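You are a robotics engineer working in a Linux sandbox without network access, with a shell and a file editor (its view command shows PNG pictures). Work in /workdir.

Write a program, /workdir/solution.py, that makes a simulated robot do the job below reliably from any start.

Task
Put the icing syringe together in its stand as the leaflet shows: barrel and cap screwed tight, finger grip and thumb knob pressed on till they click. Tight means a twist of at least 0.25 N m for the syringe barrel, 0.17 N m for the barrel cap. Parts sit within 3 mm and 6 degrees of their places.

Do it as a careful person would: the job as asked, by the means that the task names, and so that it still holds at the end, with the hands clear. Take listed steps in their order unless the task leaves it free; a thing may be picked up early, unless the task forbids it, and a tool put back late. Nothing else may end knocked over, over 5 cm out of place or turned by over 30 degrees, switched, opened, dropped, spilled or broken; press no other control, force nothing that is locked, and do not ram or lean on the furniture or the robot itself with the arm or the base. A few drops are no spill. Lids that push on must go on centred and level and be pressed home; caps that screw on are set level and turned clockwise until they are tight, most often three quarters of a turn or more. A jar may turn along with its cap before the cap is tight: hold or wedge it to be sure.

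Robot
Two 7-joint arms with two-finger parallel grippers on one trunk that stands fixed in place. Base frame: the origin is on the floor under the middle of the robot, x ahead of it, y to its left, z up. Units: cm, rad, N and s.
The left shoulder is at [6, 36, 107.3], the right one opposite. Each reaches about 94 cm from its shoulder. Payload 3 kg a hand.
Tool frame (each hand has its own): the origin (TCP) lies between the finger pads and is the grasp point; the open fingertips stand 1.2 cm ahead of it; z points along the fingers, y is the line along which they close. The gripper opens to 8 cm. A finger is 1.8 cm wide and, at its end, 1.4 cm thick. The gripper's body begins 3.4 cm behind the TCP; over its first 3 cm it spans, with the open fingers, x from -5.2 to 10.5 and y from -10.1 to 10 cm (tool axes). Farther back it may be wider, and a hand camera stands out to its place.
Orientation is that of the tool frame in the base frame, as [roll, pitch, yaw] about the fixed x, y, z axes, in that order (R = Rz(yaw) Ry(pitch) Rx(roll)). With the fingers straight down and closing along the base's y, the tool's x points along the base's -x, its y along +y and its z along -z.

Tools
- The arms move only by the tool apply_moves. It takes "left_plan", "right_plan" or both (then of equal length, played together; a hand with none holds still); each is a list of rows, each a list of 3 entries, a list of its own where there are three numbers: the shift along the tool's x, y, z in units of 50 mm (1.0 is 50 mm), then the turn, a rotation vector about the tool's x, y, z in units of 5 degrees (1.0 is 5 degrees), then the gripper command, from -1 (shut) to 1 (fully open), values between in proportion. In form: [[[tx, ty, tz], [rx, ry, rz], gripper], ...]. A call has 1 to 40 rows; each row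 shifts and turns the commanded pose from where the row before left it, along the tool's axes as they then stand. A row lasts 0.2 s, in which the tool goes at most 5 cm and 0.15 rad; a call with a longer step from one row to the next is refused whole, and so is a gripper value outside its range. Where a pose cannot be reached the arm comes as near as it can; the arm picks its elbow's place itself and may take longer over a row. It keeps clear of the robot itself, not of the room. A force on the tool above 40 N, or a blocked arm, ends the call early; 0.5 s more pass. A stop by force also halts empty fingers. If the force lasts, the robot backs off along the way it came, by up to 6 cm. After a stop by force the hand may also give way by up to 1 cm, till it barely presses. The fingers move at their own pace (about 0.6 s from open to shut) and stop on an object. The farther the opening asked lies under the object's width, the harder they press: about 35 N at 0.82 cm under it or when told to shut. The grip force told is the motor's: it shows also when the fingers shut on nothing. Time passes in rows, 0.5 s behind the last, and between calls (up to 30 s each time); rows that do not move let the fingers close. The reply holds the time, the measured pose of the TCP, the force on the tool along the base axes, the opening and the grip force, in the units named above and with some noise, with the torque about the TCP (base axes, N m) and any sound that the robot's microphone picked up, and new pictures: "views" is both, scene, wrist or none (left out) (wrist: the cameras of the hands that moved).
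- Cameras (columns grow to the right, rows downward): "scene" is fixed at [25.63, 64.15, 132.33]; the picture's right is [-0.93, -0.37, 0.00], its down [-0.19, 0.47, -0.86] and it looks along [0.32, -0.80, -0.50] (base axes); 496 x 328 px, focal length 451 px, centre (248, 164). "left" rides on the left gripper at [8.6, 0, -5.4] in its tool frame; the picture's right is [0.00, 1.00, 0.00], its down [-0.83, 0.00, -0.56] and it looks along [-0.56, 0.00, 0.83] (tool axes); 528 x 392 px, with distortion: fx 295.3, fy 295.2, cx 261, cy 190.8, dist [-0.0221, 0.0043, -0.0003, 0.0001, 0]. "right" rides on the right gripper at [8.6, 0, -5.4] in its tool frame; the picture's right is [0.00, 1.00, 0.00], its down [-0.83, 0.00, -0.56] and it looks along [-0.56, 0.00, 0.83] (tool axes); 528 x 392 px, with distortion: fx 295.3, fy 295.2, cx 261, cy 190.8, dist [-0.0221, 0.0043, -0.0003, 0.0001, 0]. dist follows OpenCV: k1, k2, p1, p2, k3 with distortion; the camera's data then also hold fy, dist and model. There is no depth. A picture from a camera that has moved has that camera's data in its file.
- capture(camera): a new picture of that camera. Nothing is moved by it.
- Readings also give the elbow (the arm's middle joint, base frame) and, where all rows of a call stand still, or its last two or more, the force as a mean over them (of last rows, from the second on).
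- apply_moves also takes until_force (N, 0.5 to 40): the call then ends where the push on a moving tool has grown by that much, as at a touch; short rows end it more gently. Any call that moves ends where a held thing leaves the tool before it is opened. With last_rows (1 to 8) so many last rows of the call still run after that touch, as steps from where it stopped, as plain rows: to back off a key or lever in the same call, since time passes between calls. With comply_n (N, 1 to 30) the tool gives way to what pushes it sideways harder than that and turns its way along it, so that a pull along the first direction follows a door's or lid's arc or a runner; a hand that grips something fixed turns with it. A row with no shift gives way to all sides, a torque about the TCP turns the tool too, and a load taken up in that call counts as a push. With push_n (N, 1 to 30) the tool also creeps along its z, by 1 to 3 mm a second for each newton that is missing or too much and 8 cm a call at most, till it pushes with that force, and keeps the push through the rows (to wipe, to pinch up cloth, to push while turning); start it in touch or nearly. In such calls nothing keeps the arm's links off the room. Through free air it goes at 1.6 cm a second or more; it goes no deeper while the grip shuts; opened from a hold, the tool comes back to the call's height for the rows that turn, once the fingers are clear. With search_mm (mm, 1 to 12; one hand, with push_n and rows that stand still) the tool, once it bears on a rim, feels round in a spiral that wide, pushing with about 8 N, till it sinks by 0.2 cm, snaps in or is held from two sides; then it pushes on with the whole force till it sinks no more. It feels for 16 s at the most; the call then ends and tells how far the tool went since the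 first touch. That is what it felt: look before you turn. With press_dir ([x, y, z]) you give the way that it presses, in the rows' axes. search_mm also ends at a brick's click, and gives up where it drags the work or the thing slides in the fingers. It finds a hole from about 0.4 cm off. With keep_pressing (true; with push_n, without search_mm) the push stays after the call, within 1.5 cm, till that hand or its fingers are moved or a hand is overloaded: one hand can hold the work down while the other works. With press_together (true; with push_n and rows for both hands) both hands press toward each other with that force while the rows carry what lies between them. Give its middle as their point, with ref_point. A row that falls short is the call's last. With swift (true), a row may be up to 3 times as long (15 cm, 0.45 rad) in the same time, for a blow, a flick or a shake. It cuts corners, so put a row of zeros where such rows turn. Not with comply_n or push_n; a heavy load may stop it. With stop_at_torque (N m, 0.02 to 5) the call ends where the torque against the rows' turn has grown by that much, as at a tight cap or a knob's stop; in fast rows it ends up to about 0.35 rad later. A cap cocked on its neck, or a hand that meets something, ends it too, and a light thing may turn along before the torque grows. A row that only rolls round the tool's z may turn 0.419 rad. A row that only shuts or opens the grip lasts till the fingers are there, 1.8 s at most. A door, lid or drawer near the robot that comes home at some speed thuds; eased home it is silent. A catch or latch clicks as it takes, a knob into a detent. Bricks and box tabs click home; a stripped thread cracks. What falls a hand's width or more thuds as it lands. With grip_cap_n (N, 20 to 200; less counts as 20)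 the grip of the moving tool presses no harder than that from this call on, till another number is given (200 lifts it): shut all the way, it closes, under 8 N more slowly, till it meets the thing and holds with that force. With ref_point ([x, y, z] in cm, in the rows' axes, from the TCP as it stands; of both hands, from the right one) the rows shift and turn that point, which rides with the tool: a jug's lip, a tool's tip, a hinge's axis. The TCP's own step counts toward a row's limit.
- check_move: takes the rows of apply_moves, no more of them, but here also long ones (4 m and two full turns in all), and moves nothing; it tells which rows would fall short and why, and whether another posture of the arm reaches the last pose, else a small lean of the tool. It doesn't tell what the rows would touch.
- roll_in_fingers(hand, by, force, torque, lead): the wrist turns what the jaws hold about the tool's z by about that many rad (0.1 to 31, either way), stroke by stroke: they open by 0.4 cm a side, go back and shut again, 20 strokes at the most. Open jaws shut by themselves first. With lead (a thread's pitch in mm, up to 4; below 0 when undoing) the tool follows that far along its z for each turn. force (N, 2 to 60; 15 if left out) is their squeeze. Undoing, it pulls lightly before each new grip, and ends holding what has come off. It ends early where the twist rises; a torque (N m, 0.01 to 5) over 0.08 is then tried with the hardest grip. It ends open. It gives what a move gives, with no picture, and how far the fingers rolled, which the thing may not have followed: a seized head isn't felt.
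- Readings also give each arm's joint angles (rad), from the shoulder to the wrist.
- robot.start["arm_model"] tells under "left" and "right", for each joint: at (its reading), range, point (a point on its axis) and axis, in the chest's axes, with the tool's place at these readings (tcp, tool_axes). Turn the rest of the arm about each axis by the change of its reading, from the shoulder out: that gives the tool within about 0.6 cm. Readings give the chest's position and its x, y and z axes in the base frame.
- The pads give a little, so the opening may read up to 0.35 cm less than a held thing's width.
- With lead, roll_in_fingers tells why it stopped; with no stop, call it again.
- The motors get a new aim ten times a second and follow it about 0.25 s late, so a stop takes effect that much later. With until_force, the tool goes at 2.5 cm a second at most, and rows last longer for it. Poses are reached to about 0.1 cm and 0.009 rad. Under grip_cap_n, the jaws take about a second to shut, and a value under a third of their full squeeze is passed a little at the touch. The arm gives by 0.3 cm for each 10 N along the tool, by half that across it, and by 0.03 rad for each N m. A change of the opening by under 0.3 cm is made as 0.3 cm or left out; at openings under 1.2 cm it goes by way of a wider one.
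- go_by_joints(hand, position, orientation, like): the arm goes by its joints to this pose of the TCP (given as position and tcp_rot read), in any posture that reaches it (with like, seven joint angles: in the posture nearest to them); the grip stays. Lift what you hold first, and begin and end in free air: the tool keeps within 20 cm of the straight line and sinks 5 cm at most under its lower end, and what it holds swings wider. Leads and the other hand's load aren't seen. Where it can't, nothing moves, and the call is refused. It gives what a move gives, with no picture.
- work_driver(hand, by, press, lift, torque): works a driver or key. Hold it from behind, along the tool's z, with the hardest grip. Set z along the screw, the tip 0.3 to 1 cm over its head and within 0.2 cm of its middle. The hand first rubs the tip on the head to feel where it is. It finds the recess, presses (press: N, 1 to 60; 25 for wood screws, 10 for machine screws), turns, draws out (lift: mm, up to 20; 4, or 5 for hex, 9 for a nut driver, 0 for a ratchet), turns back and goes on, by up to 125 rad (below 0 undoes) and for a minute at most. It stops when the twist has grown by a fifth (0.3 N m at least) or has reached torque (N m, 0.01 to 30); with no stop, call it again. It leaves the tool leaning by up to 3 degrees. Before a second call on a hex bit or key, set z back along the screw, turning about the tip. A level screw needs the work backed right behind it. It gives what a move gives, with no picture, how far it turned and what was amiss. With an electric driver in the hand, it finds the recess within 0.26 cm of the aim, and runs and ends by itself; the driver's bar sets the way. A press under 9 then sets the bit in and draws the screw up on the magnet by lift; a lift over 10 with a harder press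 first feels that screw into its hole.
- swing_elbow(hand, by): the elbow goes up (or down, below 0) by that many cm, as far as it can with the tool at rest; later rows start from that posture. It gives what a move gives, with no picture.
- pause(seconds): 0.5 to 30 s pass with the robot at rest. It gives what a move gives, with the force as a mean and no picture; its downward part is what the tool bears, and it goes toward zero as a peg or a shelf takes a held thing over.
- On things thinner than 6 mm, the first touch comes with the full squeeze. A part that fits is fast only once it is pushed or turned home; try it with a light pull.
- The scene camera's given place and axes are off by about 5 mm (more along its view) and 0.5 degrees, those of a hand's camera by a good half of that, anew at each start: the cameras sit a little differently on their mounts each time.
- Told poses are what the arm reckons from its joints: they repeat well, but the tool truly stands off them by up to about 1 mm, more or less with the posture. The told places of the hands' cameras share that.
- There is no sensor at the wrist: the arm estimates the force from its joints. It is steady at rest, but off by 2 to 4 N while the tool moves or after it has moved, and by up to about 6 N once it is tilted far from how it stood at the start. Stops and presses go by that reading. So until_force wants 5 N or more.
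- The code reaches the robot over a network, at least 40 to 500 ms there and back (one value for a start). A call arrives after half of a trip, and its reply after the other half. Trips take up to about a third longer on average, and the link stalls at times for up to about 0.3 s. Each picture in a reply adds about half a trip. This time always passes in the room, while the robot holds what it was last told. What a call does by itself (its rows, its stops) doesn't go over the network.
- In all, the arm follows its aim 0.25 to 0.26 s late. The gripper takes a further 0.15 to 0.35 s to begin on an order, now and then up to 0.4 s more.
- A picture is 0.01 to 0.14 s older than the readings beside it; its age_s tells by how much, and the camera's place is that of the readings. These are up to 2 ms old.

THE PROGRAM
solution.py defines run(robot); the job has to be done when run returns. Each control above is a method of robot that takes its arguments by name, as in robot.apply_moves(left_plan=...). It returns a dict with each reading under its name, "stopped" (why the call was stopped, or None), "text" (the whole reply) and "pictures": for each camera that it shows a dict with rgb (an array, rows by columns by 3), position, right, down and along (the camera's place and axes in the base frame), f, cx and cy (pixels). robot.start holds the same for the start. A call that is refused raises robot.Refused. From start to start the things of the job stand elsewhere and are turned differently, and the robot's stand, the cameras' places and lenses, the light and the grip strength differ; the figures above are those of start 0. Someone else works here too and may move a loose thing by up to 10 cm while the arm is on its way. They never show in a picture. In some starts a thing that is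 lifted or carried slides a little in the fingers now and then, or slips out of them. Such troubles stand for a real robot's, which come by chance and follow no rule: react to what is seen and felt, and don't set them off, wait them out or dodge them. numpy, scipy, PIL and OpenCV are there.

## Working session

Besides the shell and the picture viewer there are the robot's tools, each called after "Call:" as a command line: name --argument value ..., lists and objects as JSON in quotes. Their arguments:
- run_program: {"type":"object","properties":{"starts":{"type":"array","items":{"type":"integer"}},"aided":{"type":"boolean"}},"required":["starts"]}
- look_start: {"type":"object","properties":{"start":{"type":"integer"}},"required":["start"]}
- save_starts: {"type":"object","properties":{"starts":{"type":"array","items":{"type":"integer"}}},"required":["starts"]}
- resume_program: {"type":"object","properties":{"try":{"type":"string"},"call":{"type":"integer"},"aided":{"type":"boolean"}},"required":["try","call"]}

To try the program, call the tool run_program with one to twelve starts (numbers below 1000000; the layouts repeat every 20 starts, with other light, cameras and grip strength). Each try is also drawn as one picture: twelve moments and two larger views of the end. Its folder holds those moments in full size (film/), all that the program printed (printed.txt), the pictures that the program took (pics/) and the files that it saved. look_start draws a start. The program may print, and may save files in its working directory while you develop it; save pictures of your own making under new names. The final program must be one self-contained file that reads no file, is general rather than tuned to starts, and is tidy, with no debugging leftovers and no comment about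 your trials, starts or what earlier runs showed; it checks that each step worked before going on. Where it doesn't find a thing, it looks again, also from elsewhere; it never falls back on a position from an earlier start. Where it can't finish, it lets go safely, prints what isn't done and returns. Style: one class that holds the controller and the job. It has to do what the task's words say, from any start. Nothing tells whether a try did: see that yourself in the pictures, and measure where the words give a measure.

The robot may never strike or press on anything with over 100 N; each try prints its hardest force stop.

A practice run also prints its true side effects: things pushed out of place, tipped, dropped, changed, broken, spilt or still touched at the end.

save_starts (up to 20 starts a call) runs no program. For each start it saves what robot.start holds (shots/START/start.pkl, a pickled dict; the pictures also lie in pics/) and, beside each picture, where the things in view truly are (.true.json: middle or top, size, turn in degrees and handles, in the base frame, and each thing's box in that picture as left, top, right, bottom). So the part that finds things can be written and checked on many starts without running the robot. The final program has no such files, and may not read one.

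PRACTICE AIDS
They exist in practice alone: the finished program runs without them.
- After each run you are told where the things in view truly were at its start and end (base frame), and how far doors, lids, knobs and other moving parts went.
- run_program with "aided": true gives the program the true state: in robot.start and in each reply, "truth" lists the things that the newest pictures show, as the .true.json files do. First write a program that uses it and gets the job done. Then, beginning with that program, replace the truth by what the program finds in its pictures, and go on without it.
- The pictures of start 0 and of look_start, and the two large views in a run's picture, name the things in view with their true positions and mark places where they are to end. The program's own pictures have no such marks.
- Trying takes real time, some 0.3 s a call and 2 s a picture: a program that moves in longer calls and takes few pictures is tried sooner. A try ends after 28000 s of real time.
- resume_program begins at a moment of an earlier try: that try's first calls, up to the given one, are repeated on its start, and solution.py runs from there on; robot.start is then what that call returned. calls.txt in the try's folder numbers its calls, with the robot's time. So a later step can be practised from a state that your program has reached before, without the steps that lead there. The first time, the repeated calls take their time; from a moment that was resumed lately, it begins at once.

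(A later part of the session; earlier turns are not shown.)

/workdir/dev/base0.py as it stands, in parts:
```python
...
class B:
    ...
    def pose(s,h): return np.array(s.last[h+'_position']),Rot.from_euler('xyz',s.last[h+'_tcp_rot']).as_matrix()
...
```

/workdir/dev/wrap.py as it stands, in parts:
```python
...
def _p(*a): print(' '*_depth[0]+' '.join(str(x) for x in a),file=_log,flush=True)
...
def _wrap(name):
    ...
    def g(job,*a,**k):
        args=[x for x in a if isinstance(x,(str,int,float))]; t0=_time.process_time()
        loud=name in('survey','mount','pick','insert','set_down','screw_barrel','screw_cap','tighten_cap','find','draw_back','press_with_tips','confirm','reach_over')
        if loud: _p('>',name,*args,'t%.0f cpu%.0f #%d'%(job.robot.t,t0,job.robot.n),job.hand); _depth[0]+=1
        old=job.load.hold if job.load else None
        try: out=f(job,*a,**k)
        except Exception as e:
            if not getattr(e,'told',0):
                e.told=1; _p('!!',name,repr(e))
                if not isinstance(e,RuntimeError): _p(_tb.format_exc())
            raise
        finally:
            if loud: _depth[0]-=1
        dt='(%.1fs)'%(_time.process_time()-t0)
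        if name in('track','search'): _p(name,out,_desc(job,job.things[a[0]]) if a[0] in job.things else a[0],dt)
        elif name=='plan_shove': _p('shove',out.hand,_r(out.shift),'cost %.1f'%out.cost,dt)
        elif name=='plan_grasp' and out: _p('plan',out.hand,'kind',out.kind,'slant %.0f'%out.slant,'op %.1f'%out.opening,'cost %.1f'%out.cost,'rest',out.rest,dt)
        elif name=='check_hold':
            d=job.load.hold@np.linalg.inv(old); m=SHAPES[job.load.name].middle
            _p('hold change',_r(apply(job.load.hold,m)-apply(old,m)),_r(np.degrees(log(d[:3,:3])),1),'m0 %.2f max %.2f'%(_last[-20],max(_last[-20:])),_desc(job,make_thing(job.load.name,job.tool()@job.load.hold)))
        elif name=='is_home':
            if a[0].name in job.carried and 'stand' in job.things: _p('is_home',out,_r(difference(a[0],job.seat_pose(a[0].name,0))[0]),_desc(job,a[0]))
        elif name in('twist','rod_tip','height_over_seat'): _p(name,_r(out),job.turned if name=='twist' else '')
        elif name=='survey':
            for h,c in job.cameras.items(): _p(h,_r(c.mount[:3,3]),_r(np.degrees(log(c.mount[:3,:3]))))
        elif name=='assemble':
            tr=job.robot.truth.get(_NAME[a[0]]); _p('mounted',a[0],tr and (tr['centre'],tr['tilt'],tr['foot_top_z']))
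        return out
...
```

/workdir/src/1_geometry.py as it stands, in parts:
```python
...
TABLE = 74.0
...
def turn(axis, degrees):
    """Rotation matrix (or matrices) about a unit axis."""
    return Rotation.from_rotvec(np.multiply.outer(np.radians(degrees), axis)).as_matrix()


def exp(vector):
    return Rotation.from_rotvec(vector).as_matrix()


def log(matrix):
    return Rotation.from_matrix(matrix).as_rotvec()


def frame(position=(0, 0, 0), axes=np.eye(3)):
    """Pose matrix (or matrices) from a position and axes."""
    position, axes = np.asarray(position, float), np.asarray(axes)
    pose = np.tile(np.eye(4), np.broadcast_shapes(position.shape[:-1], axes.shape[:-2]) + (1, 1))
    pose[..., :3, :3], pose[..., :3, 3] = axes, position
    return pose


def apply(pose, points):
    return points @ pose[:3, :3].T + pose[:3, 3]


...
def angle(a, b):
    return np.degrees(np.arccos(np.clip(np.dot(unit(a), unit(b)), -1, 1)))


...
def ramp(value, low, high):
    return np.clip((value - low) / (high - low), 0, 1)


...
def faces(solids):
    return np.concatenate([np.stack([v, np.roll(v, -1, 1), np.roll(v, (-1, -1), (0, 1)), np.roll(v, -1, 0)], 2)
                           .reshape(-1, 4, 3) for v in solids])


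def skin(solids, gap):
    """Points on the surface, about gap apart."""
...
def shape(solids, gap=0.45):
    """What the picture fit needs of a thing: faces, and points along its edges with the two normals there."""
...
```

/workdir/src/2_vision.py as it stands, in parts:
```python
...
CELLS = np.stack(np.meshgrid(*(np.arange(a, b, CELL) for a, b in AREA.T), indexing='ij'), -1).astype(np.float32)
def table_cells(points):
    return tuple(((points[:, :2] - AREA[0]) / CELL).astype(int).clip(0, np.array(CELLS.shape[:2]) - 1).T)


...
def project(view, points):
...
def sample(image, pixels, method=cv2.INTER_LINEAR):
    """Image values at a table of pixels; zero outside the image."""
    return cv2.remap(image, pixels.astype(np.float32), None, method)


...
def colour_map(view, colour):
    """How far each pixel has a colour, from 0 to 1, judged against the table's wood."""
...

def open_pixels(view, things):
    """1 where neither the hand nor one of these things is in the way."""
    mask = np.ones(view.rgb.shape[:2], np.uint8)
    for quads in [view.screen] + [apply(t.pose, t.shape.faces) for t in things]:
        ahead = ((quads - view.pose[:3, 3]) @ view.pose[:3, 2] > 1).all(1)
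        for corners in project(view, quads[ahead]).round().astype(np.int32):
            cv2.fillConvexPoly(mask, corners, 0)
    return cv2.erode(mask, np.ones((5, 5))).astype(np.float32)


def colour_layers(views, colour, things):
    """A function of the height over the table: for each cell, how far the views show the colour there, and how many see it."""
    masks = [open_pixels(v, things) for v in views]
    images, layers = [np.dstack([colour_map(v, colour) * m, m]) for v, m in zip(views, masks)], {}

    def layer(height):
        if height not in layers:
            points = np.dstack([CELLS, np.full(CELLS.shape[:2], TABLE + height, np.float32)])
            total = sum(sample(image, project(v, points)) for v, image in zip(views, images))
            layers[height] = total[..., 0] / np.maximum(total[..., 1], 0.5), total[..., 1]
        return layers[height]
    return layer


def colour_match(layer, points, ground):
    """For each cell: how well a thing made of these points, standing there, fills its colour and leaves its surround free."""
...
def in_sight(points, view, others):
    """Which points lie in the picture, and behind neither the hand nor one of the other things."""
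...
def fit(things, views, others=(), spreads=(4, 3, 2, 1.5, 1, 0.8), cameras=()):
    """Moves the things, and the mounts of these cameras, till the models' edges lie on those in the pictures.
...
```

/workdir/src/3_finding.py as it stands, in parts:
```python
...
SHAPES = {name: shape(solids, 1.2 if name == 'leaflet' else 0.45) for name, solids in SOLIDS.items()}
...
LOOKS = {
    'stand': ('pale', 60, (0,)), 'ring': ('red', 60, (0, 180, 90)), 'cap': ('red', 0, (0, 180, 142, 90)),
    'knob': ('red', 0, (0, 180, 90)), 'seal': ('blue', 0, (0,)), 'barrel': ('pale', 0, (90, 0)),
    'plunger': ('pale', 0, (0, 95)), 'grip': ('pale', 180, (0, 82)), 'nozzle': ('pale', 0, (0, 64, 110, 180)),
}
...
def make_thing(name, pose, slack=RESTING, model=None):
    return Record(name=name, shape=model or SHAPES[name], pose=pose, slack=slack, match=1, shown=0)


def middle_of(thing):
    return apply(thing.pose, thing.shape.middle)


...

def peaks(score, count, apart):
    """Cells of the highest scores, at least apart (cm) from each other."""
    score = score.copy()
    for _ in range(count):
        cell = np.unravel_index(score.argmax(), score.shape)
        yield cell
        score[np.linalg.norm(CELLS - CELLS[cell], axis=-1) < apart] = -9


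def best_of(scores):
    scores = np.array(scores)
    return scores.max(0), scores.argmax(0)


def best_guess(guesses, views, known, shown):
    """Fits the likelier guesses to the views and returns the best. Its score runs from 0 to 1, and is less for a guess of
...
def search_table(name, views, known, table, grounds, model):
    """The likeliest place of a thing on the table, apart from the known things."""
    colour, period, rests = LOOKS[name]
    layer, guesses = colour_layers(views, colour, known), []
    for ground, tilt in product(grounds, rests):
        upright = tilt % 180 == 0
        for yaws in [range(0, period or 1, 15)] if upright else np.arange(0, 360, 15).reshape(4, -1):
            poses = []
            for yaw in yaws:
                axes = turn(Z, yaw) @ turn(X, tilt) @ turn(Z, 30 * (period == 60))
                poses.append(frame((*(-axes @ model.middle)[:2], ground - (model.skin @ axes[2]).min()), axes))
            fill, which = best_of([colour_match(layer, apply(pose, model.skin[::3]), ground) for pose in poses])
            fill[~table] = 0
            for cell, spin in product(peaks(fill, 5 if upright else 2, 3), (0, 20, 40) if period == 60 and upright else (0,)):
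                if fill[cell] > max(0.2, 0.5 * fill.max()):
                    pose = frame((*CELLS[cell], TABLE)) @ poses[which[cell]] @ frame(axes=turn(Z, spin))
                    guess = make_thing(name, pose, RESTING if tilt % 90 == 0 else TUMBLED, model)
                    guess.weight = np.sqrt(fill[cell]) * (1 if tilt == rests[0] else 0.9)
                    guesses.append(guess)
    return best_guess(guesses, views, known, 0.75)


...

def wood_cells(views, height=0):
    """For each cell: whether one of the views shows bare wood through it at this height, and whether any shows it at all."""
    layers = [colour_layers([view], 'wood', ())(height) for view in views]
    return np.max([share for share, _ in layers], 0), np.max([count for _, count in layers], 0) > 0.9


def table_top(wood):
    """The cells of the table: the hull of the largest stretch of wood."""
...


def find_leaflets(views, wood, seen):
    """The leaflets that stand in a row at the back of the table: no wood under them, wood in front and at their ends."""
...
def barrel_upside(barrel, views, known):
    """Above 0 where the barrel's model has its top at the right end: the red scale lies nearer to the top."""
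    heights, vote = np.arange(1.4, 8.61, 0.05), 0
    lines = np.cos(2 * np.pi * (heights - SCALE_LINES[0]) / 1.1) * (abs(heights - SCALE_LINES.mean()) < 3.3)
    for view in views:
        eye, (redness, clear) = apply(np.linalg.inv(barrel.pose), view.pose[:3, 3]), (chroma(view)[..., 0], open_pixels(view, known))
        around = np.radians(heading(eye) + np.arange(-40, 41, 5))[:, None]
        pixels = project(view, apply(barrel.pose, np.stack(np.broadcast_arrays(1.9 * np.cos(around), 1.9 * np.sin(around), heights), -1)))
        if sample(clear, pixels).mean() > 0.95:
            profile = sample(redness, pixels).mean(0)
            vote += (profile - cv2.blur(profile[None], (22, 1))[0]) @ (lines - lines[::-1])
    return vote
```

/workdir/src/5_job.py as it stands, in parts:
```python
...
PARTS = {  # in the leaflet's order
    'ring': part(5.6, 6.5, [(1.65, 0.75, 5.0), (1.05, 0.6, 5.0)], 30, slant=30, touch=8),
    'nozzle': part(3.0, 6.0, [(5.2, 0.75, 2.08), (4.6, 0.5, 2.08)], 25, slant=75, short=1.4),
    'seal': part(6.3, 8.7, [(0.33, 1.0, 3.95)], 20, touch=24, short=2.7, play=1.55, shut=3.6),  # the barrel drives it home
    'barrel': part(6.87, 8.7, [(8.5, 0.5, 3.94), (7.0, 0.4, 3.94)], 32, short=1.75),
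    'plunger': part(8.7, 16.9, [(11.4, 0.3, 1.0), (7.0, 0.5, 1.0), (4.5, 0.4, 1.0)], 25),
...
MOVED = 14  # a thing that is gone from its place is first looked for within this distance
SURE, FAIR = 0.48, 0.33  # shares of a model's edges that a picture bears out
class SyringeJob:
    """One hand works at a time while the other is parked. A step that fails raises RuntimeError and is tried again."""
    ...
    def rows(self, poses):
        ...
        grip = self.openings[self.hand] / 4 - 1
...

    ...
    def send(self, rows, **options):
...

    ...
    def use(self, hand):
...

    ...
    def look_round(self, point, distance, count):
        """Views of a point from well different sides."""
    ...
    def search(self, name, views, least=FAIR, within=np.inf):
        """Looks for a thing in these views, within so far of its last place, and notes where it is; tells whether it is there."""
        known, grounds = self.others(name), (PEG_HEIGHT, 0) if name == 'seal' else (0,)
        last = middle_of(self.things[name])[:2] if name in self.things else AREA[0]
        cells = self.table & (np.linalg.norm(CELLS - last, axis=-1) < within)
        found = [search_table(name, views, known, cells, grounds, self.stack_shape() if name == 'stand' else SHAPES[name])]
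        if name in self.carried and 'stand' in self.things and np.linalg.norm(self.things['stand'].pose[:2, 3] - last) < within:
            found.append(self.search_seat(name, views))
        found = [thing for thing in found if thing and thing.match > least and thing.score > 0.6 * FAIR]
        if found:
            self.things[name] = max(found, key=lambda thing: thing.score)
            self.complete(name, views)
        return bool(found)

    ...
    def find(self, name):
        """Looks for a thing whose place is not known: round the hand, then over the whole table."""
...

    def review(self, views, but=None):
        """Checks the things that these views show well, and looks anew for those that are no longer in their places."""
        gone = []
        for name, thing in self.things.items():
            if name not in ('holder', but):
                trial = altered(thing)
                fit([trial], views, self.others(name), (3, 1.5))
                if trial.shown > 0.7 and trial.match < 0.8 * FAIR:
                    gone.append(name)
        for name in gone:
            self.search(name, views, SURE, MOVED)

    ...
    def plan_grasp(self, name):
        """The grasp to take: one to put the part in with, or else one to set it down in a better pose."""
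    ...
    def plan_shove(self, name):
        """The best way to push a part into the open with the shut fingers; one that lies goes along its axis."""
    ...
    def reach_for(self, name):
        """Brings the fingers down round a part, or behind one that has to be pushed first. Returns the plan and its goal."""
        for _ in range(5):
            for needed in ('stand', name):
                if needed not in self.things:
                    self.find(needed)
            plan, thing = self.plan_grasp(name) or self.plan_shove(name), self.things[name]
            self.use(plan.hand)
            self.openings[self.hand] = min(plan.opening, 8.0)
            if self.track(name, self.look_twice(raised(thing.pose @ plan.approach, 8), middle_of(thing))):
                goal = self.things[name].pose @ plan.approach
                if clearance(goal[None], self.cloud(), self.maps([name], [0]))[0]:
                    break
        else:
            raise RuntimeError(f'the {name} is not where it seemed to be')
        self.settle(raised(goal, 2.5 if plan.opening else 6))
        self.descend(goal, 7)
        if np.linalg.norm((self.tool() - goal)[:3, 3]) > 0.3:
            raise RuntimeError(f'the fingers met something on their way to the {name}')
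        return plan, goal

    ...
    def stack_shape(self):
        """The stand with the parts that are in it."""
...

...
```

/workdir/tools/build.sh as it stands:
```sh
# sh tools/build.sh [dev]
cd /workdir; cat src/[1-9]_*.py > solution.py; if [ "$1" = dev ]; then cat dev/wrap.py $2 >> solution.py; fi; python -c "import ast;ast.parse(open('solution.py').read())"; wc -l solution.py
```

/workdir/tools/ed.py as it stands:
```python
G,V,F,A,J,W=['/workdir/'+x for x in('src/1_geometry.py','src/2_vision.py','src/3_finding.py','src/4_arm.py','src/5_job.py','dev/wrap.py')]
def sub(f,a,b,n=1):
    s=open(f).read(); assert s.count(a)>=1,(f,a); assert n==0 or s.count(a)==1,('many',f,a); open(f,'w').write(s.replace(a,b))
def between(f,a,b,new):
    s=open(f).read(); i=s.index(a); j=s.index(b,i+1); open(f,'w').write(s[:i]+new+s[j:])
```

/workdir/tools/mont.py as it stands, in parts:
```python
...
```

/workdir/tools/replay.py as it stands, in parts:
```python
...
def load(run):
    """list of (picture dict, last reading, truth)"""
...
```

View /tmp/v.png

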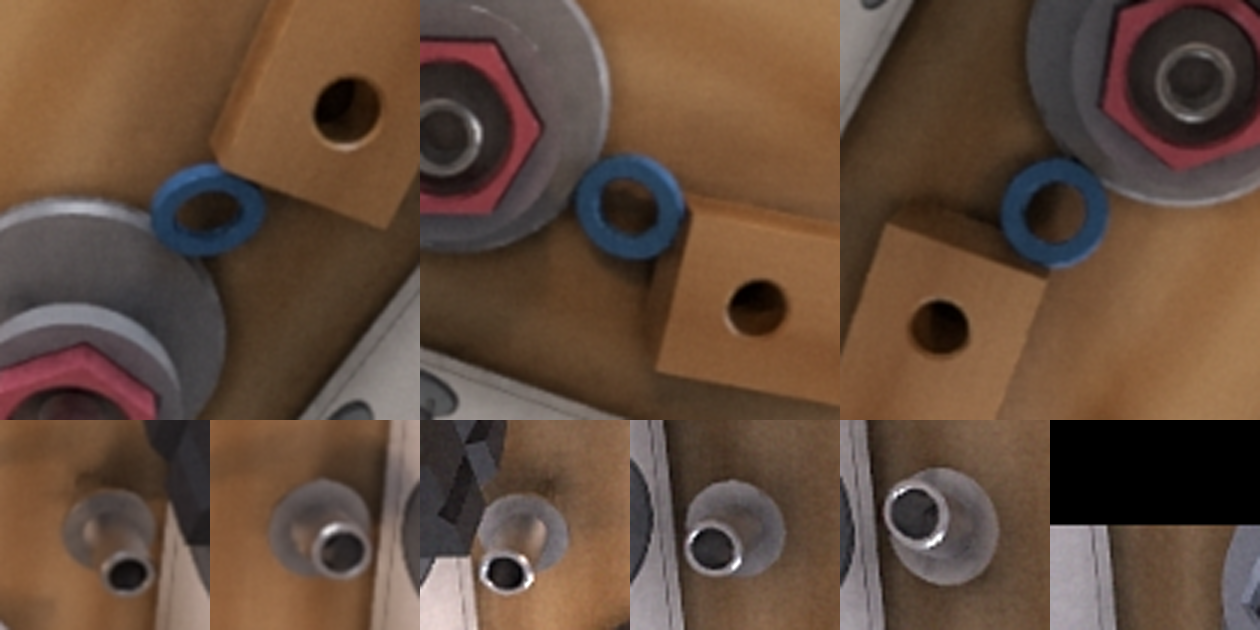

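```bash
cd /workdir && cat > /tmp/c9.py <<'E'
exec(open('/workdir/tools/replay.py').read())
V=load('026_start30'); vs=V[1:9]
wood,seen=wood_cells(vs); table=table_top(wood); known=find_leaflets(vs,wood,seen)
t=make_thing('nozzle',frame((65.9,-10.1,74))); fit([t],vs,known,(3,2,1.5,1,.8)); print('true',t.match,t.shown,middle_of(t))
layer=colour_layers(vs,'pale',known); fill=colour_match(layer,apply(frame(),SHAPES['nozzle'].skin[::3]),0); fill[~table]=0
print([(CELLS[c].tolist(),round(float(fill[c]),2)) for c in peaks(fill,12,3)], fill[table_cells(t.pose[None,:3,3])], table[table_cells(t.pose[None,:3,3])])
print([c.wood for c in {id(v.camera):v.camera for v in vs}.values()])
ims=[]
for i in (3,4,5,6,7):
    v=V[i]; c=project(v,np.array([[65.9,-10.1,76.8]]))[0].round().astype(int); r=40
    m=(np.dstack([colour_map(v,'pale'),colour_map(v,'wood'),open_pixels(v,known)])*255).astype(np.uint8)
    ims.append(np.vstack([cv2.resize(cv2.copyMakeBorder(x,r,r,r,r,0)[c[1]:c[1]+2*r,c[0]:c[0]+2*r],None,fx=3,fy=3) for x in (v.rgb,m)]))
cv2.imwrite('/tmp/v.png',np.hstack(ims)[...,::-1])
E
python /tmp/c9.py
```

```text
true 0.7057251469758196 1.0 [ 65.83471601 -10.02477038  76.84294131]
[([67.0, -10.0], 0.78), ([60.5, -19.0], 0.71), ([59.5, -24.5], 0.7), ([56.5, -10.0], 0.69), ([60.0, 61.5], 0.56), ([83.5, -21.0], 0.55), ([53.0, 61.5], 0.54), ([83.5, 30.5], 0.54), ([83.5, 34.5], 0.52), ([83.5, -24.0], 0.52), ([50.0, 27.0], 0.49), ([83.5, 24.5], 0.49)] [0.58102065] [ True]
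[array([0.3180852 , 0.34574127, 4.9831905 ], dtype=float32), array([0.2881937, 0.3134799, 5.04235  ], dtype=float32)]
```

View /tmp/v.png

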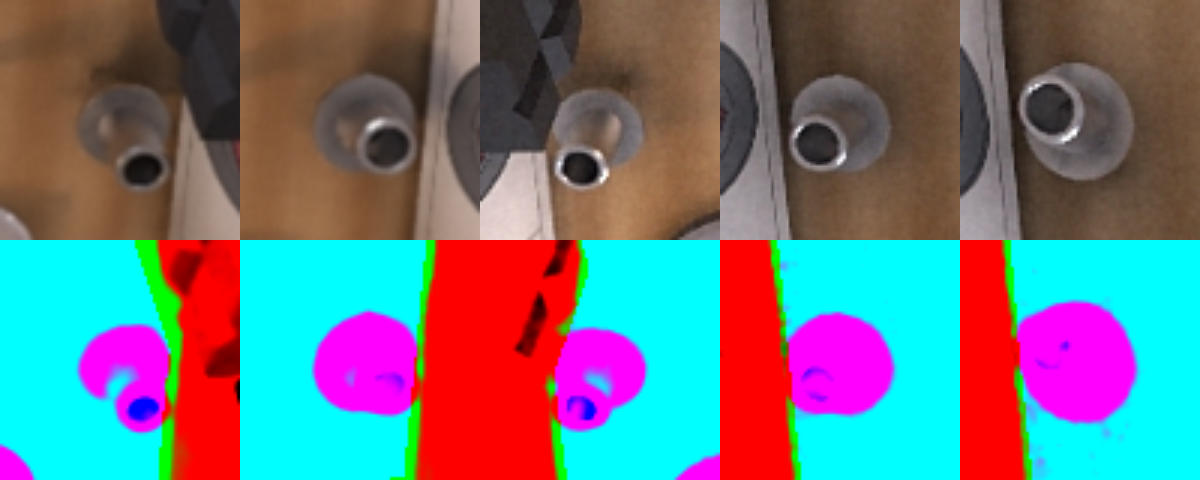

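```bash
cd /workdir && cat > /tmp/e2.py <<'E'
exec(open('/workdir/tools/ed.py').read())
sub(F,'''def wood_cells(views, height=0):''','''def search_round(thing, views, known):
    """The likeliest pose near a doubtful one, at any tilt: a dropped part may lean on its neighbours.
    Random poses are varied till they cover the thing's colour in the pictures, and the best are fitted to the edges."""
    model, middle, chance, patches = thing.shape, middle_of(thing), np.random.default_rng(0), []
    points = (chance.permutation(model.skin)[:120] - model.middle).astype(np.float32)
    for view in sorted(views, key=lambda view: -in_sight(apply(thing.pose, model.skin[::20]), view, known).mean())[:4]:
        colour, scale = colour_map(view, LOOKS[thing.name][0]), view.focus[0] / np.linalg.norm(middle - view.pose[:3, 3])
        blob = np.argwhere(colour * open_pixels(view, alike(thing.name, known)) > 0.5)[:, ::-1]
        blob = blob[np.linalg.norm(blob - project(view, middle), axis=1) < (model.radius + 1.2) * scale]
        if len(blob) > 20:
            patches.append((view, colour, chance.permutation(blob)[:30].astype(np.float32) / scale, scale))
    poses = frame(np.tile(middle + 0.5 * Z, (1200, 1, 1)), Rotation.random(1200, chance).as_matrix()[:, None])
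    for shift, swing, kept in ((0.8, 0, 60), (0.4, 0.25, 40), (0.25, 0.15, 30), (0.15, 0.08, 24)):
        poses[..., :3, 3] += chance.normal(0, shift, poses.shape[:2] + (3,))
        poses[..., :3, :3] = exp(chance.normal(0, swing, (poses[..., 0, 0].size, 3))).reshape(poses[..., :3, :3].shape) @ poses[..., :3, :3]
        poses[..., 2, 3] = np.maximum(poses[..., 2, 3], TABLE - (poses[..., 2, :3] @ points.T).min(-1))
        cloud, cover = (points @ poses[..., :3, :3].swapaxes(-1, -2) + poses[..., None, :3, 3]).reshape(-1, len(points), 3), 0
        for view, colour, blob, scale in patches:
            pixels = project(view, cloud).astype(np.float32)
            gaps = np.array([(((pixels / scale - pixel) ** 2).sum(-1)).min(1) for pixel in blob])
            cover = cover + sample(colour, pixels).mean(1) * ramp(-np.sqrt(gaps), -0.7, -0.3).mean(0) / len(patches)
        cover, which = best_of(np.reshape(cover + np.zeros(len(cloud)), poses.shape[:2]).T)
        order = np.argsort(-cover)[:kept]
        poses = np.repeat(poses[order, which[order]][:, None], 20, 1)
    guesses = [make_thing(thing.name, pose @ frame(-model.middle), (1, 1, 1, 15, 15, 15), model) for pose in poses[:, 0]]
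    for guess, share in zip(guesses, cover[order]):
        guess.weight = np.sqrt(share)
    return best_guess(guesses, views, known, 0.5)


def wood_cells(views, height=0):''')
sub(F,'''def peaks(score''','''def alike(name, known):
    """Those of the known things that may show the same colour as this one."""
    return [thing for thing in known if thing.name in ('leaflet', 'stand') or thing.name != 'holder' and LOOKS[thing.name][0] == LOOKS[name][0]]


def peaks(score''')
E
python /tmp/e2.py; cat > /tmp/c10.py <<'E'
exec(open('/workdir/tools/replay.py').read())
import time
def show(t): print(t.name,middle_of(t).round(2),'tilt %.0f m %.2f sh %.2f w %.2f'%(angle(t.pose[:3,2],Z),t.match,t.shown,t.weight))
V=load('026_start30'); vs=V[1:9]
wood,seen=wood_cells(vs); table=table_top(wood); known=find_leaflets(vs,wood,seen)
t=make_thing('nozzle',frame((66.87,-9.98,76.18),turn(Z,61)@turn(X,111))@frame(-SHAPES['nozzle'].middle)); t0=time.time(); show(search_round(t,vs,known)); print(time.time()-t0)
V=load('026_start38'); vs=V[29:32]
t=make_thing('seal',frame((60.15,-.29,74.2))); t0=time.time(); show(search_round(t,vs,[])); print(time.time()-t0)
E
python /tmp/c10.py
```

```text
nozzle [ 65.87 -10.04  76.86] tilt 2 m 0.73 sh 1.00 w 0.94
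1.836700439453125
seal [60.03 -0.56 75.92] tilt 27 m 0.69 sh 1.00 w 0.89
1.1321935653686523
```

```bash
cd /workdir && python - <<'E'
import glob,re
seen=set()
for f in sorted(glob.glob('runs/0*/log.txt')):
    L=open(f).read().split('\n'); t0=None
    for i,l in enumerate(L):
        m=re.search(r"t(\d+) \{'grip_cap_n': \d+\} (\[.*?\])",l)
        if m: t0,p0=int(m[1]),m[2]
        m=re.search(r"t(\d+) .*?(\[.*?\]) F.*the held thing left",l)
        if m and t0: print(f[5:-8],int(m[1])-t0,'s',p0,'->',m[2],L[i+1].strip()[22:40],l[l.find('stopped in'):][:18])
E
```

```text
021_start6 4 s [42.39, 4.99, 82.89] -> [42.42, 4.89, 94.19] the barrel slipped stopped in row 4 (
021_start6 3 s [54.12, -21.75, 76.37] -> [54.23, -22.16, 88.07] the barrel slipped stopped in row 8 (
022_start0 0 s [65.55, 20.84, 79.59] -> [65.55, 20.84, 79.59] or('the fingers di stopped in row 1 (
022_start0 0 s [65.5, 20.85, 79.64] -> [65.5, 20.85, 79.64] the seal slipped o stopped in row 1 (
022_start10 4 s [60.51, 1.9, 89.83] -> [60.7, 1.76, 89.17] 'the turn was stop stopped in row 6 (
022_start6 3 s [43.98, 26.58, 79.97] -> [44.95, 23.25, 90.21] the nozzle slipped stopped in row 5 (
022_start6 11 s [54.42, 17.14, 79.56] -> [52.4, -4.06, 84.66] the seal slipped o stopped in row 2 (
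022_start6 4 s [42.02, -28.39, 85.75] -> [44.48, -22.8, 105.05] the plunger slippe stopped in row 8 (
023_start109 1 s [52.74, 21.61, 79.79] -> [52.73, 21.6, 81.12] the seal slipped o stopped in row 2 (
023_start109 0 s [52.78, 21.56, 79.77] -> [52.78, 21.56, 79.77] or('the fingers di stopped in row 1 (
023_start6 1 s [42.01, -28.48, 85.74] -> [41.99, -28.52, 88.74] the plunger slippe stopped in row 3 (
025_start114 3 s [42.16, -9.19, 82.91] -> [46.88, 2.25, 88.57] the barrel slipped stopped in row 5 (
025_start35 2 s [54.23, 17.85, 76.5] -> [54.22, 17.83, 79.54] the barrel slipped stopped in row 3 (
026_start25 1 s [58.15, -26.44, 83.02] -> [58.13, -26.49, 85.97] the barrel slipped stopped in row 3 (
026_start38 4 s [60.61, 11.65, 79.46] -> [59.03, -5.43, 86.36] the seal slipped o stopped in row 10 
026_start39 2 s [41.18, -1.89, 76.42] -> [41.17, -1.94, 79.38] the ring slipped o stopped in row 3 (
026_start39 3 s [41.18, -1.89, 76.42] -> [41.15, -1.96, 79.67]  #60 left stopped in row 1 (
```

```bash
cd /workdir && cat > /tmp/e3.py <<'E'
exec(open('/workdir/tools/ed.py').read())
between(V,"def open_pixels(view, things):","    return cv2.erode(mask",'''def open_pixels(view, screens):
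    """1 where neither the hand nor one of these sets of faces is in the way."""
    mask = np.ones(view.rgb.shape[:2], np.uint8)
    for quads in (view.screen, *screens):
        ahead = ((quads - view.pose[:3, 3]) @ view.pose[:3, 2] > 1).all(1)
        for corners in project(view, quads[ahead]).round().astype(np.int32):
            cv2.fillConvexPoly(mask, corners, 0)
''')
sub(V,"def colour_layers(views, colour, things):","def colour_layers(views, colour, screens):")
sub(V,"[open_pixels(v, things) for v in views]","[open_pixels(v, screens) for v in views]")
between(F,"def alike(name, known):","def peaks(",'''def lookalikes(colour, known):
    """The faces of those known things that may show this colour; of the stand, the foot counts as pale only."""
    alike = ['leaflet', 'stand'] + [name for name, looks in LOOKS.items() if looks[0] == colour]
    return [apply(t.pose, faces(t.shape.solids[int(t.name == 'stand' and colour != 'pale'):])) for t in known if t.name in alike]


''')
sub(F,"colour_layers(views, colour, known), []","colour_layers(views, colour, lookalikes(colour, known)), []")
sub(F,"open_pixels(view, alike(thing.name, known))","open_pixels(view, screens)")
sub(F,"    model, middle, chance, patches = thing.shape, middle_of(thing), np.random.default_rng(0), []\n","    model, middle, chance, patches = thing.shape, middle_of(thing), np.random.default_rng(0), []\n    screens = lookalikes(LOOKS[thing.name][0], known)\n")
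sub(F,"open_pixels(view, known))\n        around","open_pixels(view, screens))\n        around")
sub(F,"    heights, vote = np.arange(1.4, 8.61, 0.05), 0\n","    heights, screens, vote = np.arange(1.4, 8.61, 0.05), [apply(t.pose, t.shape.faces) for t in known], 0\n")
sub(J,'''        found = [search_table(name, views, known, cells, grounds, self.stack_shape() if name == 'stand' else SHAPES[name])]
''','''        found = [search_table(name, views, known, cells, grounds, self.stack_shape() if name == 'stand' else SHAPES[name])]
        if name != 'stand' and found[0] and found[0].match < 1.25 * SURE:
            found.append(search_round(found[0], views, known))
''')
sub(F,"        guess.weight = np.sqrt(share)\n","        guess.weight = 0.85 * np.sqrt(share)\n")
sub(J,'''    def review(self, views, but=None):''','''    def inspect(self, name):
        """Looks at a thing anew, from near and from three sides."""
        middle = middle_of(self.things[name])
        self.use('left' if middle[1] > 0 else 'right')
        self.openings[self.hand] = 8.0
        views = self.look_round(middle, 22, 3)
        self.review(views, but=name)
        if not self.search(name, views, FAIR, MOVED):
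            self.find(name)

    def review(self, views, but=None):''')
sub(J,'''        for _ in range(5):
            for needed in ('stand', name):
                if needed not in self.things:
                    self.find(needed)
            plan, thing = self.plan_grasp(name) or self.plan_shove(name), self.things[name]
''','''        for round_ in range(6):
            for needed in ('stand', name):
                if needed not in self.things:
                    self.find(needed)
            plan, thing = self.plan_grasp(name), self.things[name]
            if not plan and not round_:
                self.inspect(name)
                continue
            plan = plan or self.plan_shove(name)
''')
sub(W,"'confirm','reach_over')","'confirm','reach_over','inspect')")
E
python /tmp/e3.py; cat > dev/drop.py <<'E'

# ---- practice only: lets parts go on purpose in their first carry
import os as _os,re as _re
_seed=int(_re.search(r'start(\d+)',_os.getcwd())[1]); _rng=np.random.default_rng(_seed)
_todo={n for n in PARTS if _rng.random()<0.7}; _travel=SyringeJob.travel; _move=SyringeJob.move; _arm=[0]
def _t(job,goal):
    _arm[0]=bool(job.load and job.load.name in _todo and (job.load.name!='barrel' or _rng.random()<.6))
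    try: return _travel(job,goal)
    finally: _arm[0]=0
def _m(job,poses):
    if not _arm[0]: return _move(job,poses)
    _todo.discard(job.load.name); k=int(_rng.integers(0,max(1,min(len(poses),12)-2))); rows=job.rows(poses[:k+3])
    for r in rows[k:]: r[2]=(job.load.width+.7)/4-1
    _p('DROP',job.load.name,k,len(poses)); job.send(rows); raise RuntimeError('dropped')
SyringeJob.travel,SyringeJob.move=_t,_m
E
sh tools/build.sh dev dev/drop.py; sed -n '/^def search_round/,/^def wood_cells/p' src/3_finding.py
```

```text
1684 solution.py
def search_round(thing, views, known):
    """The likeliest pose near a doubtful one, at any tilt: a dropped part may lean on its neighbours.
    Random poses are varied till they cover the thing's colour in the pictures, and the best are fitted to the edges."""
    model, middle, chance, patches = thing.shape, middle_of(thing), np.random.default_rng(0), []
    screens = lookalikes(LOOKS[thing.name][0], known)
    points = (chance.permutation(model.skin)[:120] - model.middle).astype(np.float32)
    for view in sorted(views, key=lambda view: -in_sight(apply(thing.pose, model.skin[::20]), view, known).mean())[:4]:
        colour, scale = colour_map(view, LOOKS[thing.name][0]), view.focus[0] / np.linalg.norm(middle - view.pose[:3, 3])
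        blob = np.argwhere(colour * open_pixels(view, screens) > 0.5)[:, ::-1]
        blob = blob[np.linalg.norm(blob - project(view, middle), axis=1) < (model.radius + 1.2) * scale]
        if len(blob) > 20:
            patches.append((view, colour, chance.permutation(blob)[:30].astype(np.float32) / scale, scale))
    poses = frame(np.tile(middle + 0.5 * Z, (1200, 1, 1)), Rotation.random(1200, chance).as_matrix()[:, None])
    for shift, swing, kept in ((0.8, 0, 60), (0.4, 0.25, 40), (0.25, 0.15, 30), (0.15, 0.08, 24)):
        poses[..., :3, 3] += chance.normal(0, shift, poses.shape[:2] + (3,))
        poses[..., :3, :3] = exp(chance.normal(0, swing, (poses[..., 0, 0].size, 3))).reshape(poses[..., :3, :3].shape) @ poses[..., :3, :3]
        poses[..., 2, 3] = np.maximum(poses[..., 2, 3], TABLE - (poses[..., 2, :3] @ points.T).min(-1))
        cloud, cover = (points @ poses[..., :3, :3].swapaxes(-1, -2) + poses[..., None, :3, 3]).reshape(-1, len(points), 3), 0
        for view, colour, blob, scale in patches:
            pixels = project(view, cloud).astype(np.float32)
            gaps = np.array([(((pixels / scale - pixel) ** 2).sum(-1)).min(1) for pixel in blob])
            cover = cover + sample(colour, pixels).mean(1) * ramp(-np.sqrt(gaps), -0.7, -0.3).mean(0) / len(patches)
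        cover, which = best_of(np.reshape(cover + np.zeros(len(cloud)), poses.shape[:2]).T)
        order = np.argsort(-cover)[:kept]
        poses = np.repeat(poses[order, which[order]][:, None], 20, 1)
    guesses = [make_thing(thing.name, pose @ frame(-model.middle), (1, 1, 1, 15, 15, 15), model) for pose in poses[:, 0]]
    for guess, share in zip(guesses, cover[order]):
        guess.weight = 0.85 * np.sqrt(share)
    return best_guess(guesses, views, known, 0.5)


def wood_cells(views, height=0):
```

Call:
run_program --starts '[30,38,41,43]' --aided true

```text
start 30: the program ran to its end; ended at 426 s after 232 calls; force stops 0; side effects: none; picture: runs/027_start30/film.png
truly, at the start (base frame, cm): syringe stand middle [59.7, 2.3, 77.2], turned -88.0 degrees; nozzle ring middle [48.1, -5.3, 75.1], turned -53.0 degrees; star nozzle middle [65.9, -10.1, 76.8], turned -86.0 degrees; silicone seal middle [58.8, 27.1, 78.4], turned -87.0 degrees; syringe plunger middle [56.4, -10.3, 80.7], turned 36.0 degrees; syringe barrel middle [59.8, -22.0, 76.0], turned -100.0 degrees; barrel cap middle [45.5, 5.1, 75.4], turned 165.0 degrees; finger grip middle [49.9, 27.8, 75.3], turned -112.0 degrees; thumb knob middle [48.6, 13.2, 74.9], turned 132.0 degrees; nozzle holder middle [59.0, 23.5, 76.2], turned -87.0 degrees; syringe leaflet middle [76.9, 2.0, 88.3], turned -90.0 degrees; roller cage middle [54.5, 43.4, 74.9], turned -72.0 degrees; turntable leaflet middle [76.8, 57.5, 88.3], turned -90.0 degrees
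truly, at the end (base frame, cm): syringe stand middle [59.7, 2.3, 77.2], turned -88.0 degrees; nozzle ring middle [59.7, 2.3, 80.7], turned -88.0 degrees; star nozzle middle [65.1, -10.7, 76.0], turned 164.0 degrees; silicone seal middle [58.8, 27.1, 78.4], turned -87.0 degrees; syringe plunger middle [56.4, -10.3, 80.7], turned 36.0 degrees; syringe barrel middle [59.8, -22.0, 76.0], turned -100.0 degrees; barrel cap middle [45.5, 5.1, 75.4], turned 165.0 degrees; finger grip middle [49.9, 27.8, 75.3], turned -112.0 degrees; thumb knob middle [48.6, 13.2, 74.9], turned 132.0 degrees; bronze bush middle [47.0, 52.5, 74.9], turned -90.0 degrees; roller cage middle [54.5, 43.4, 74.9], turned -72.0 degrees; turntable foot middle [56.5, 65.0, 77.1], turned -90.0 degrees; nozzle holder middle [59.0, 23.5, 76.2], turned -87.0 degrees
Not done: nozzle, seal, barrel, plunger, cap, grip, knob; there is no way to get at the nozzle.

start 38: the program ran to its end; ended at 349 s after 143 calls; force stops 0; side effects: none; picture: runs/027_start38/film.png
truly, at the start (base frame, cm): syringe stand middle [58.9, -7.9, 77.2], turned 79.0 degrees; nozzle ring middle [49.7, 18.5, 75.1], turned 173.0 degrees; star nozzle middle [59.4, -19.3, 76.8], turned 140.0 degrees; silicone seal middle [60.7, 11.7, 78.4], turned -81.0 degrees; syringe plunger middle [52.5, 11.1, 80.7], turned -50.0 degrees; syringe barrel middle [61.1, -26.3, 76.0], turned 4.0 degrees; barrel cap middle [46.3, -12.9, 75.4], turned -162.0 degrees; finger grip middle [45.3, 4.5, 75.3], turned -81.0 degrees; thumb knob middle [50.7, -22.1, 74.9], turned 107.0 degrees; nozzle holder middle [61.2, 8.2, 76.2], turned -81.0 degrees; syringe leaflet middle [75.8, -8.3, 88.3], turned -90.0 degrees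; roller cage middle [54.5, 33.4, 74.9], turned -72.0 degrees; bronze bush middle [47.0, 42.5, 74.9], turned -90.0 degrees
truly, at the end (base frame, cm): syringe stand middle [58.9, -7.9, 77.2], turned 79.0 degrees; nozzle ring middle [57.1, -0.7, 76.5], turned -57.0 degrees; star nozzle middle [59.4, -19.3, 76.8], turned 140.0 degrees; silicone seal middle [60.7, 11.7, 78.4], turned -81.0 degrees; syringe plunger middle [52.5, 11.1, 80.7], turned -50.0 degrees; syringe barrel middle [61.1, -26.3, 76.0], turned 4.0 degrees; barrel cap middle [46.3, -12.9, 75.4], turned -162.0 degrees; finger grip middle [45.3, 4.5, 75.3], turned -81.0 degrees; thumb knob middle [50.7, -22.1, 74.9], turned 107.0 degrees; bronze bush middle [47.0, 42.5, 74.9], turned -90.0 degrees; roller cage middle [54.5, 33.4, 74.9], turned -72.0 degrees; turntable foot middle [56.5, 55.0, 77.1], turned -90.0 degrees; centre knob middle [45.5, 65.5, 74.7], turned -90.0 degrees
Not done: ring, nozzle, seal, barrel, plunger, cap, grip, knob; there is no way to get at the ring.

start 41: the program ran to its end; ended at 369 s after 224 calls; force stops 0; side effects: none; picture: runs/027_start41/film.png
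truly, at the start (base frame, cm): syringe stand middle [53.3, -1.4, 77.2], turned -93.0 degrees; nozzle ring middle [41.0, 12.5, 75.1], turned -93.0 degrees; star nozzle middle [43.3, 22.9, 76.8], turned -137.0 degrees; silicone seal middle [54.9, 18.8, 78.4], turned -90.0 degrees; syringe plunger middle [60.0, -28.7, 80.7], turned 160.0 degrees; syringe barrel middle [48.9, -21.3, 76.0], turned 50.0 degrees; barrel cap middle [41.7, 0.5, 75.4], turned 58.0 degrees; finger grip middle [40.0, -8.5, 75.3], turned 86.0 degrees; thumb knob middle [63.3, -18.6, 74.9], turned -132.0 degrees; syringe leaflet middle [69.2, 6.6, 88.3], turned -91.0 degrees; nozzle holder middle [54.9, 15.2, 76.2], turned -90.0 degrees; turntable leaflet middle [71.9, 52.5, 88.3], turned -90.0 degrees; roller cage middle [49.5, 38.4, 74.9], turned -72.0 degrees
truly, at the end (base frame, cm): syringe stand middle [53.3, -1.4, 77.2], turned -93.0 degrees; nozzle ring middle [53.3, -1.4, 80.7], turned -93.0 degrees; star nozzle middle [53.2, -1.5, 79.8], turned -135.0 degrees; silicone seal middle [54.5, 16.0, 78.3], turned -78.0 degrees; syringe plunger middle [60.0, -28.7, 80.7], turned 160.0 degrees; syringe barrel middle [48.9, -21.3, 76.0], turned 50.0 degrees; barrel cap middle [41.7, 0.5, 75.4], turned 58.0 degrees; finger grip middle [40.0, -8.5, 75.3], turned 86.0 degrees; thumb knob middle [63.3, -18.6, 74.9], turned -132.0 degrees; bronze bush middle [42.0, 47.5, 74.9], turned -90.0 degrees; roller cage middle [49.5, 38.4, 74.9], turned -72.0 degrees; turntable foot middle [51.5, 60.0, 77.1], turned -90.0 degrees; centre knob middle [40.5, 70.5, 74.7], turned -90.0 degrees; turntable leaflet middle [71.9, 52.5, 88.3], turned -90.0 degrees
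Not done: seal, barrel, plunger, cap, grip, knob; the fingers did not close on the part.

start 43: the program ran to its end; ended at 354 s after 190 calls; force stops 0; side effects: none; picture: runs/027_start43/film.png
truly, at the start (base frame, cm): syringe stand middle [42.0, 1.7, 77.2], turned -109.0 degrees; nozzle ring middle [44.4, 17.0, 75.1], turned 134.0 degrees; star nozzle middle [57.7, 2.8, 76.8], turned 15.0 degrees; silicone seal middle [54.6, 21.5, 78.4], turned -81.0 degrees; syringe plunger middle [37.9, -19.1, 80.7], turned 122.0 degrees; syringe barrel middle [52.8, -16.6, 76.0], turned 114.0 degrees; barrel cap middle [44.6, -12.4, 75.4], turned -81.0 degrees; finger grip middle [46.8, -28.3, 75.3], turned 143.0 degrees; thumb knob middle [67.1, -29.2, 74.9], turned 139.0 degrees; syringe leaflet middle [70.0, -2.7, 88.3], turned -88.0 degrees; nozzle holder middle [55.2, 17.9, 76.2], turned -81.0 degrees; roller cage middle [49.5, 38.4, 74.9], turned -72.0 degrees
truly, at the end (base frame, cm): syringe stand middle [48.5, 0.6, 77.2], turned -109.0 degrees; nozzle ring middle [48.5, 0.6, 80.7], turned 131.0 degrees; star nozzle middle [59.5, 3.2, 76.0], turned -116.0 degrees; silicone seal middle [54.6, 21.5, 78.4], turned -81.0 degrees; syringe plunger middle [37.9, -19.1, 80.7], turned 122.0 degrees; syringe barrel middle [52.8, -16.6, 76.0], turned 114.0 degrees; barrel cap middle [44.6, -12.4, 75.4], turned -81.0 degrees; finger grip middle [46.8, -28.3, 75.3], turned 143.0 degrees; thumb knob middle [67.1, -29.2, 74.9], turned 139.0 degrees; bronze bush middle [42.0, 47.5, 74.9], turned -90.0 degrees; roller cage middle [49.5, 38.4, 74.9], turned -72.0 degrees; turntable foot middle [51.5, 60.0, 77.1], turned -90.0 degrees;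 turntable leaflet middle [71.8, 52.5, 88.3], turned -90.0 degrees
Not done: nozzle, seal, barrel, plunger, cap, grip, knob; there is no way to get at the nozzle.
```

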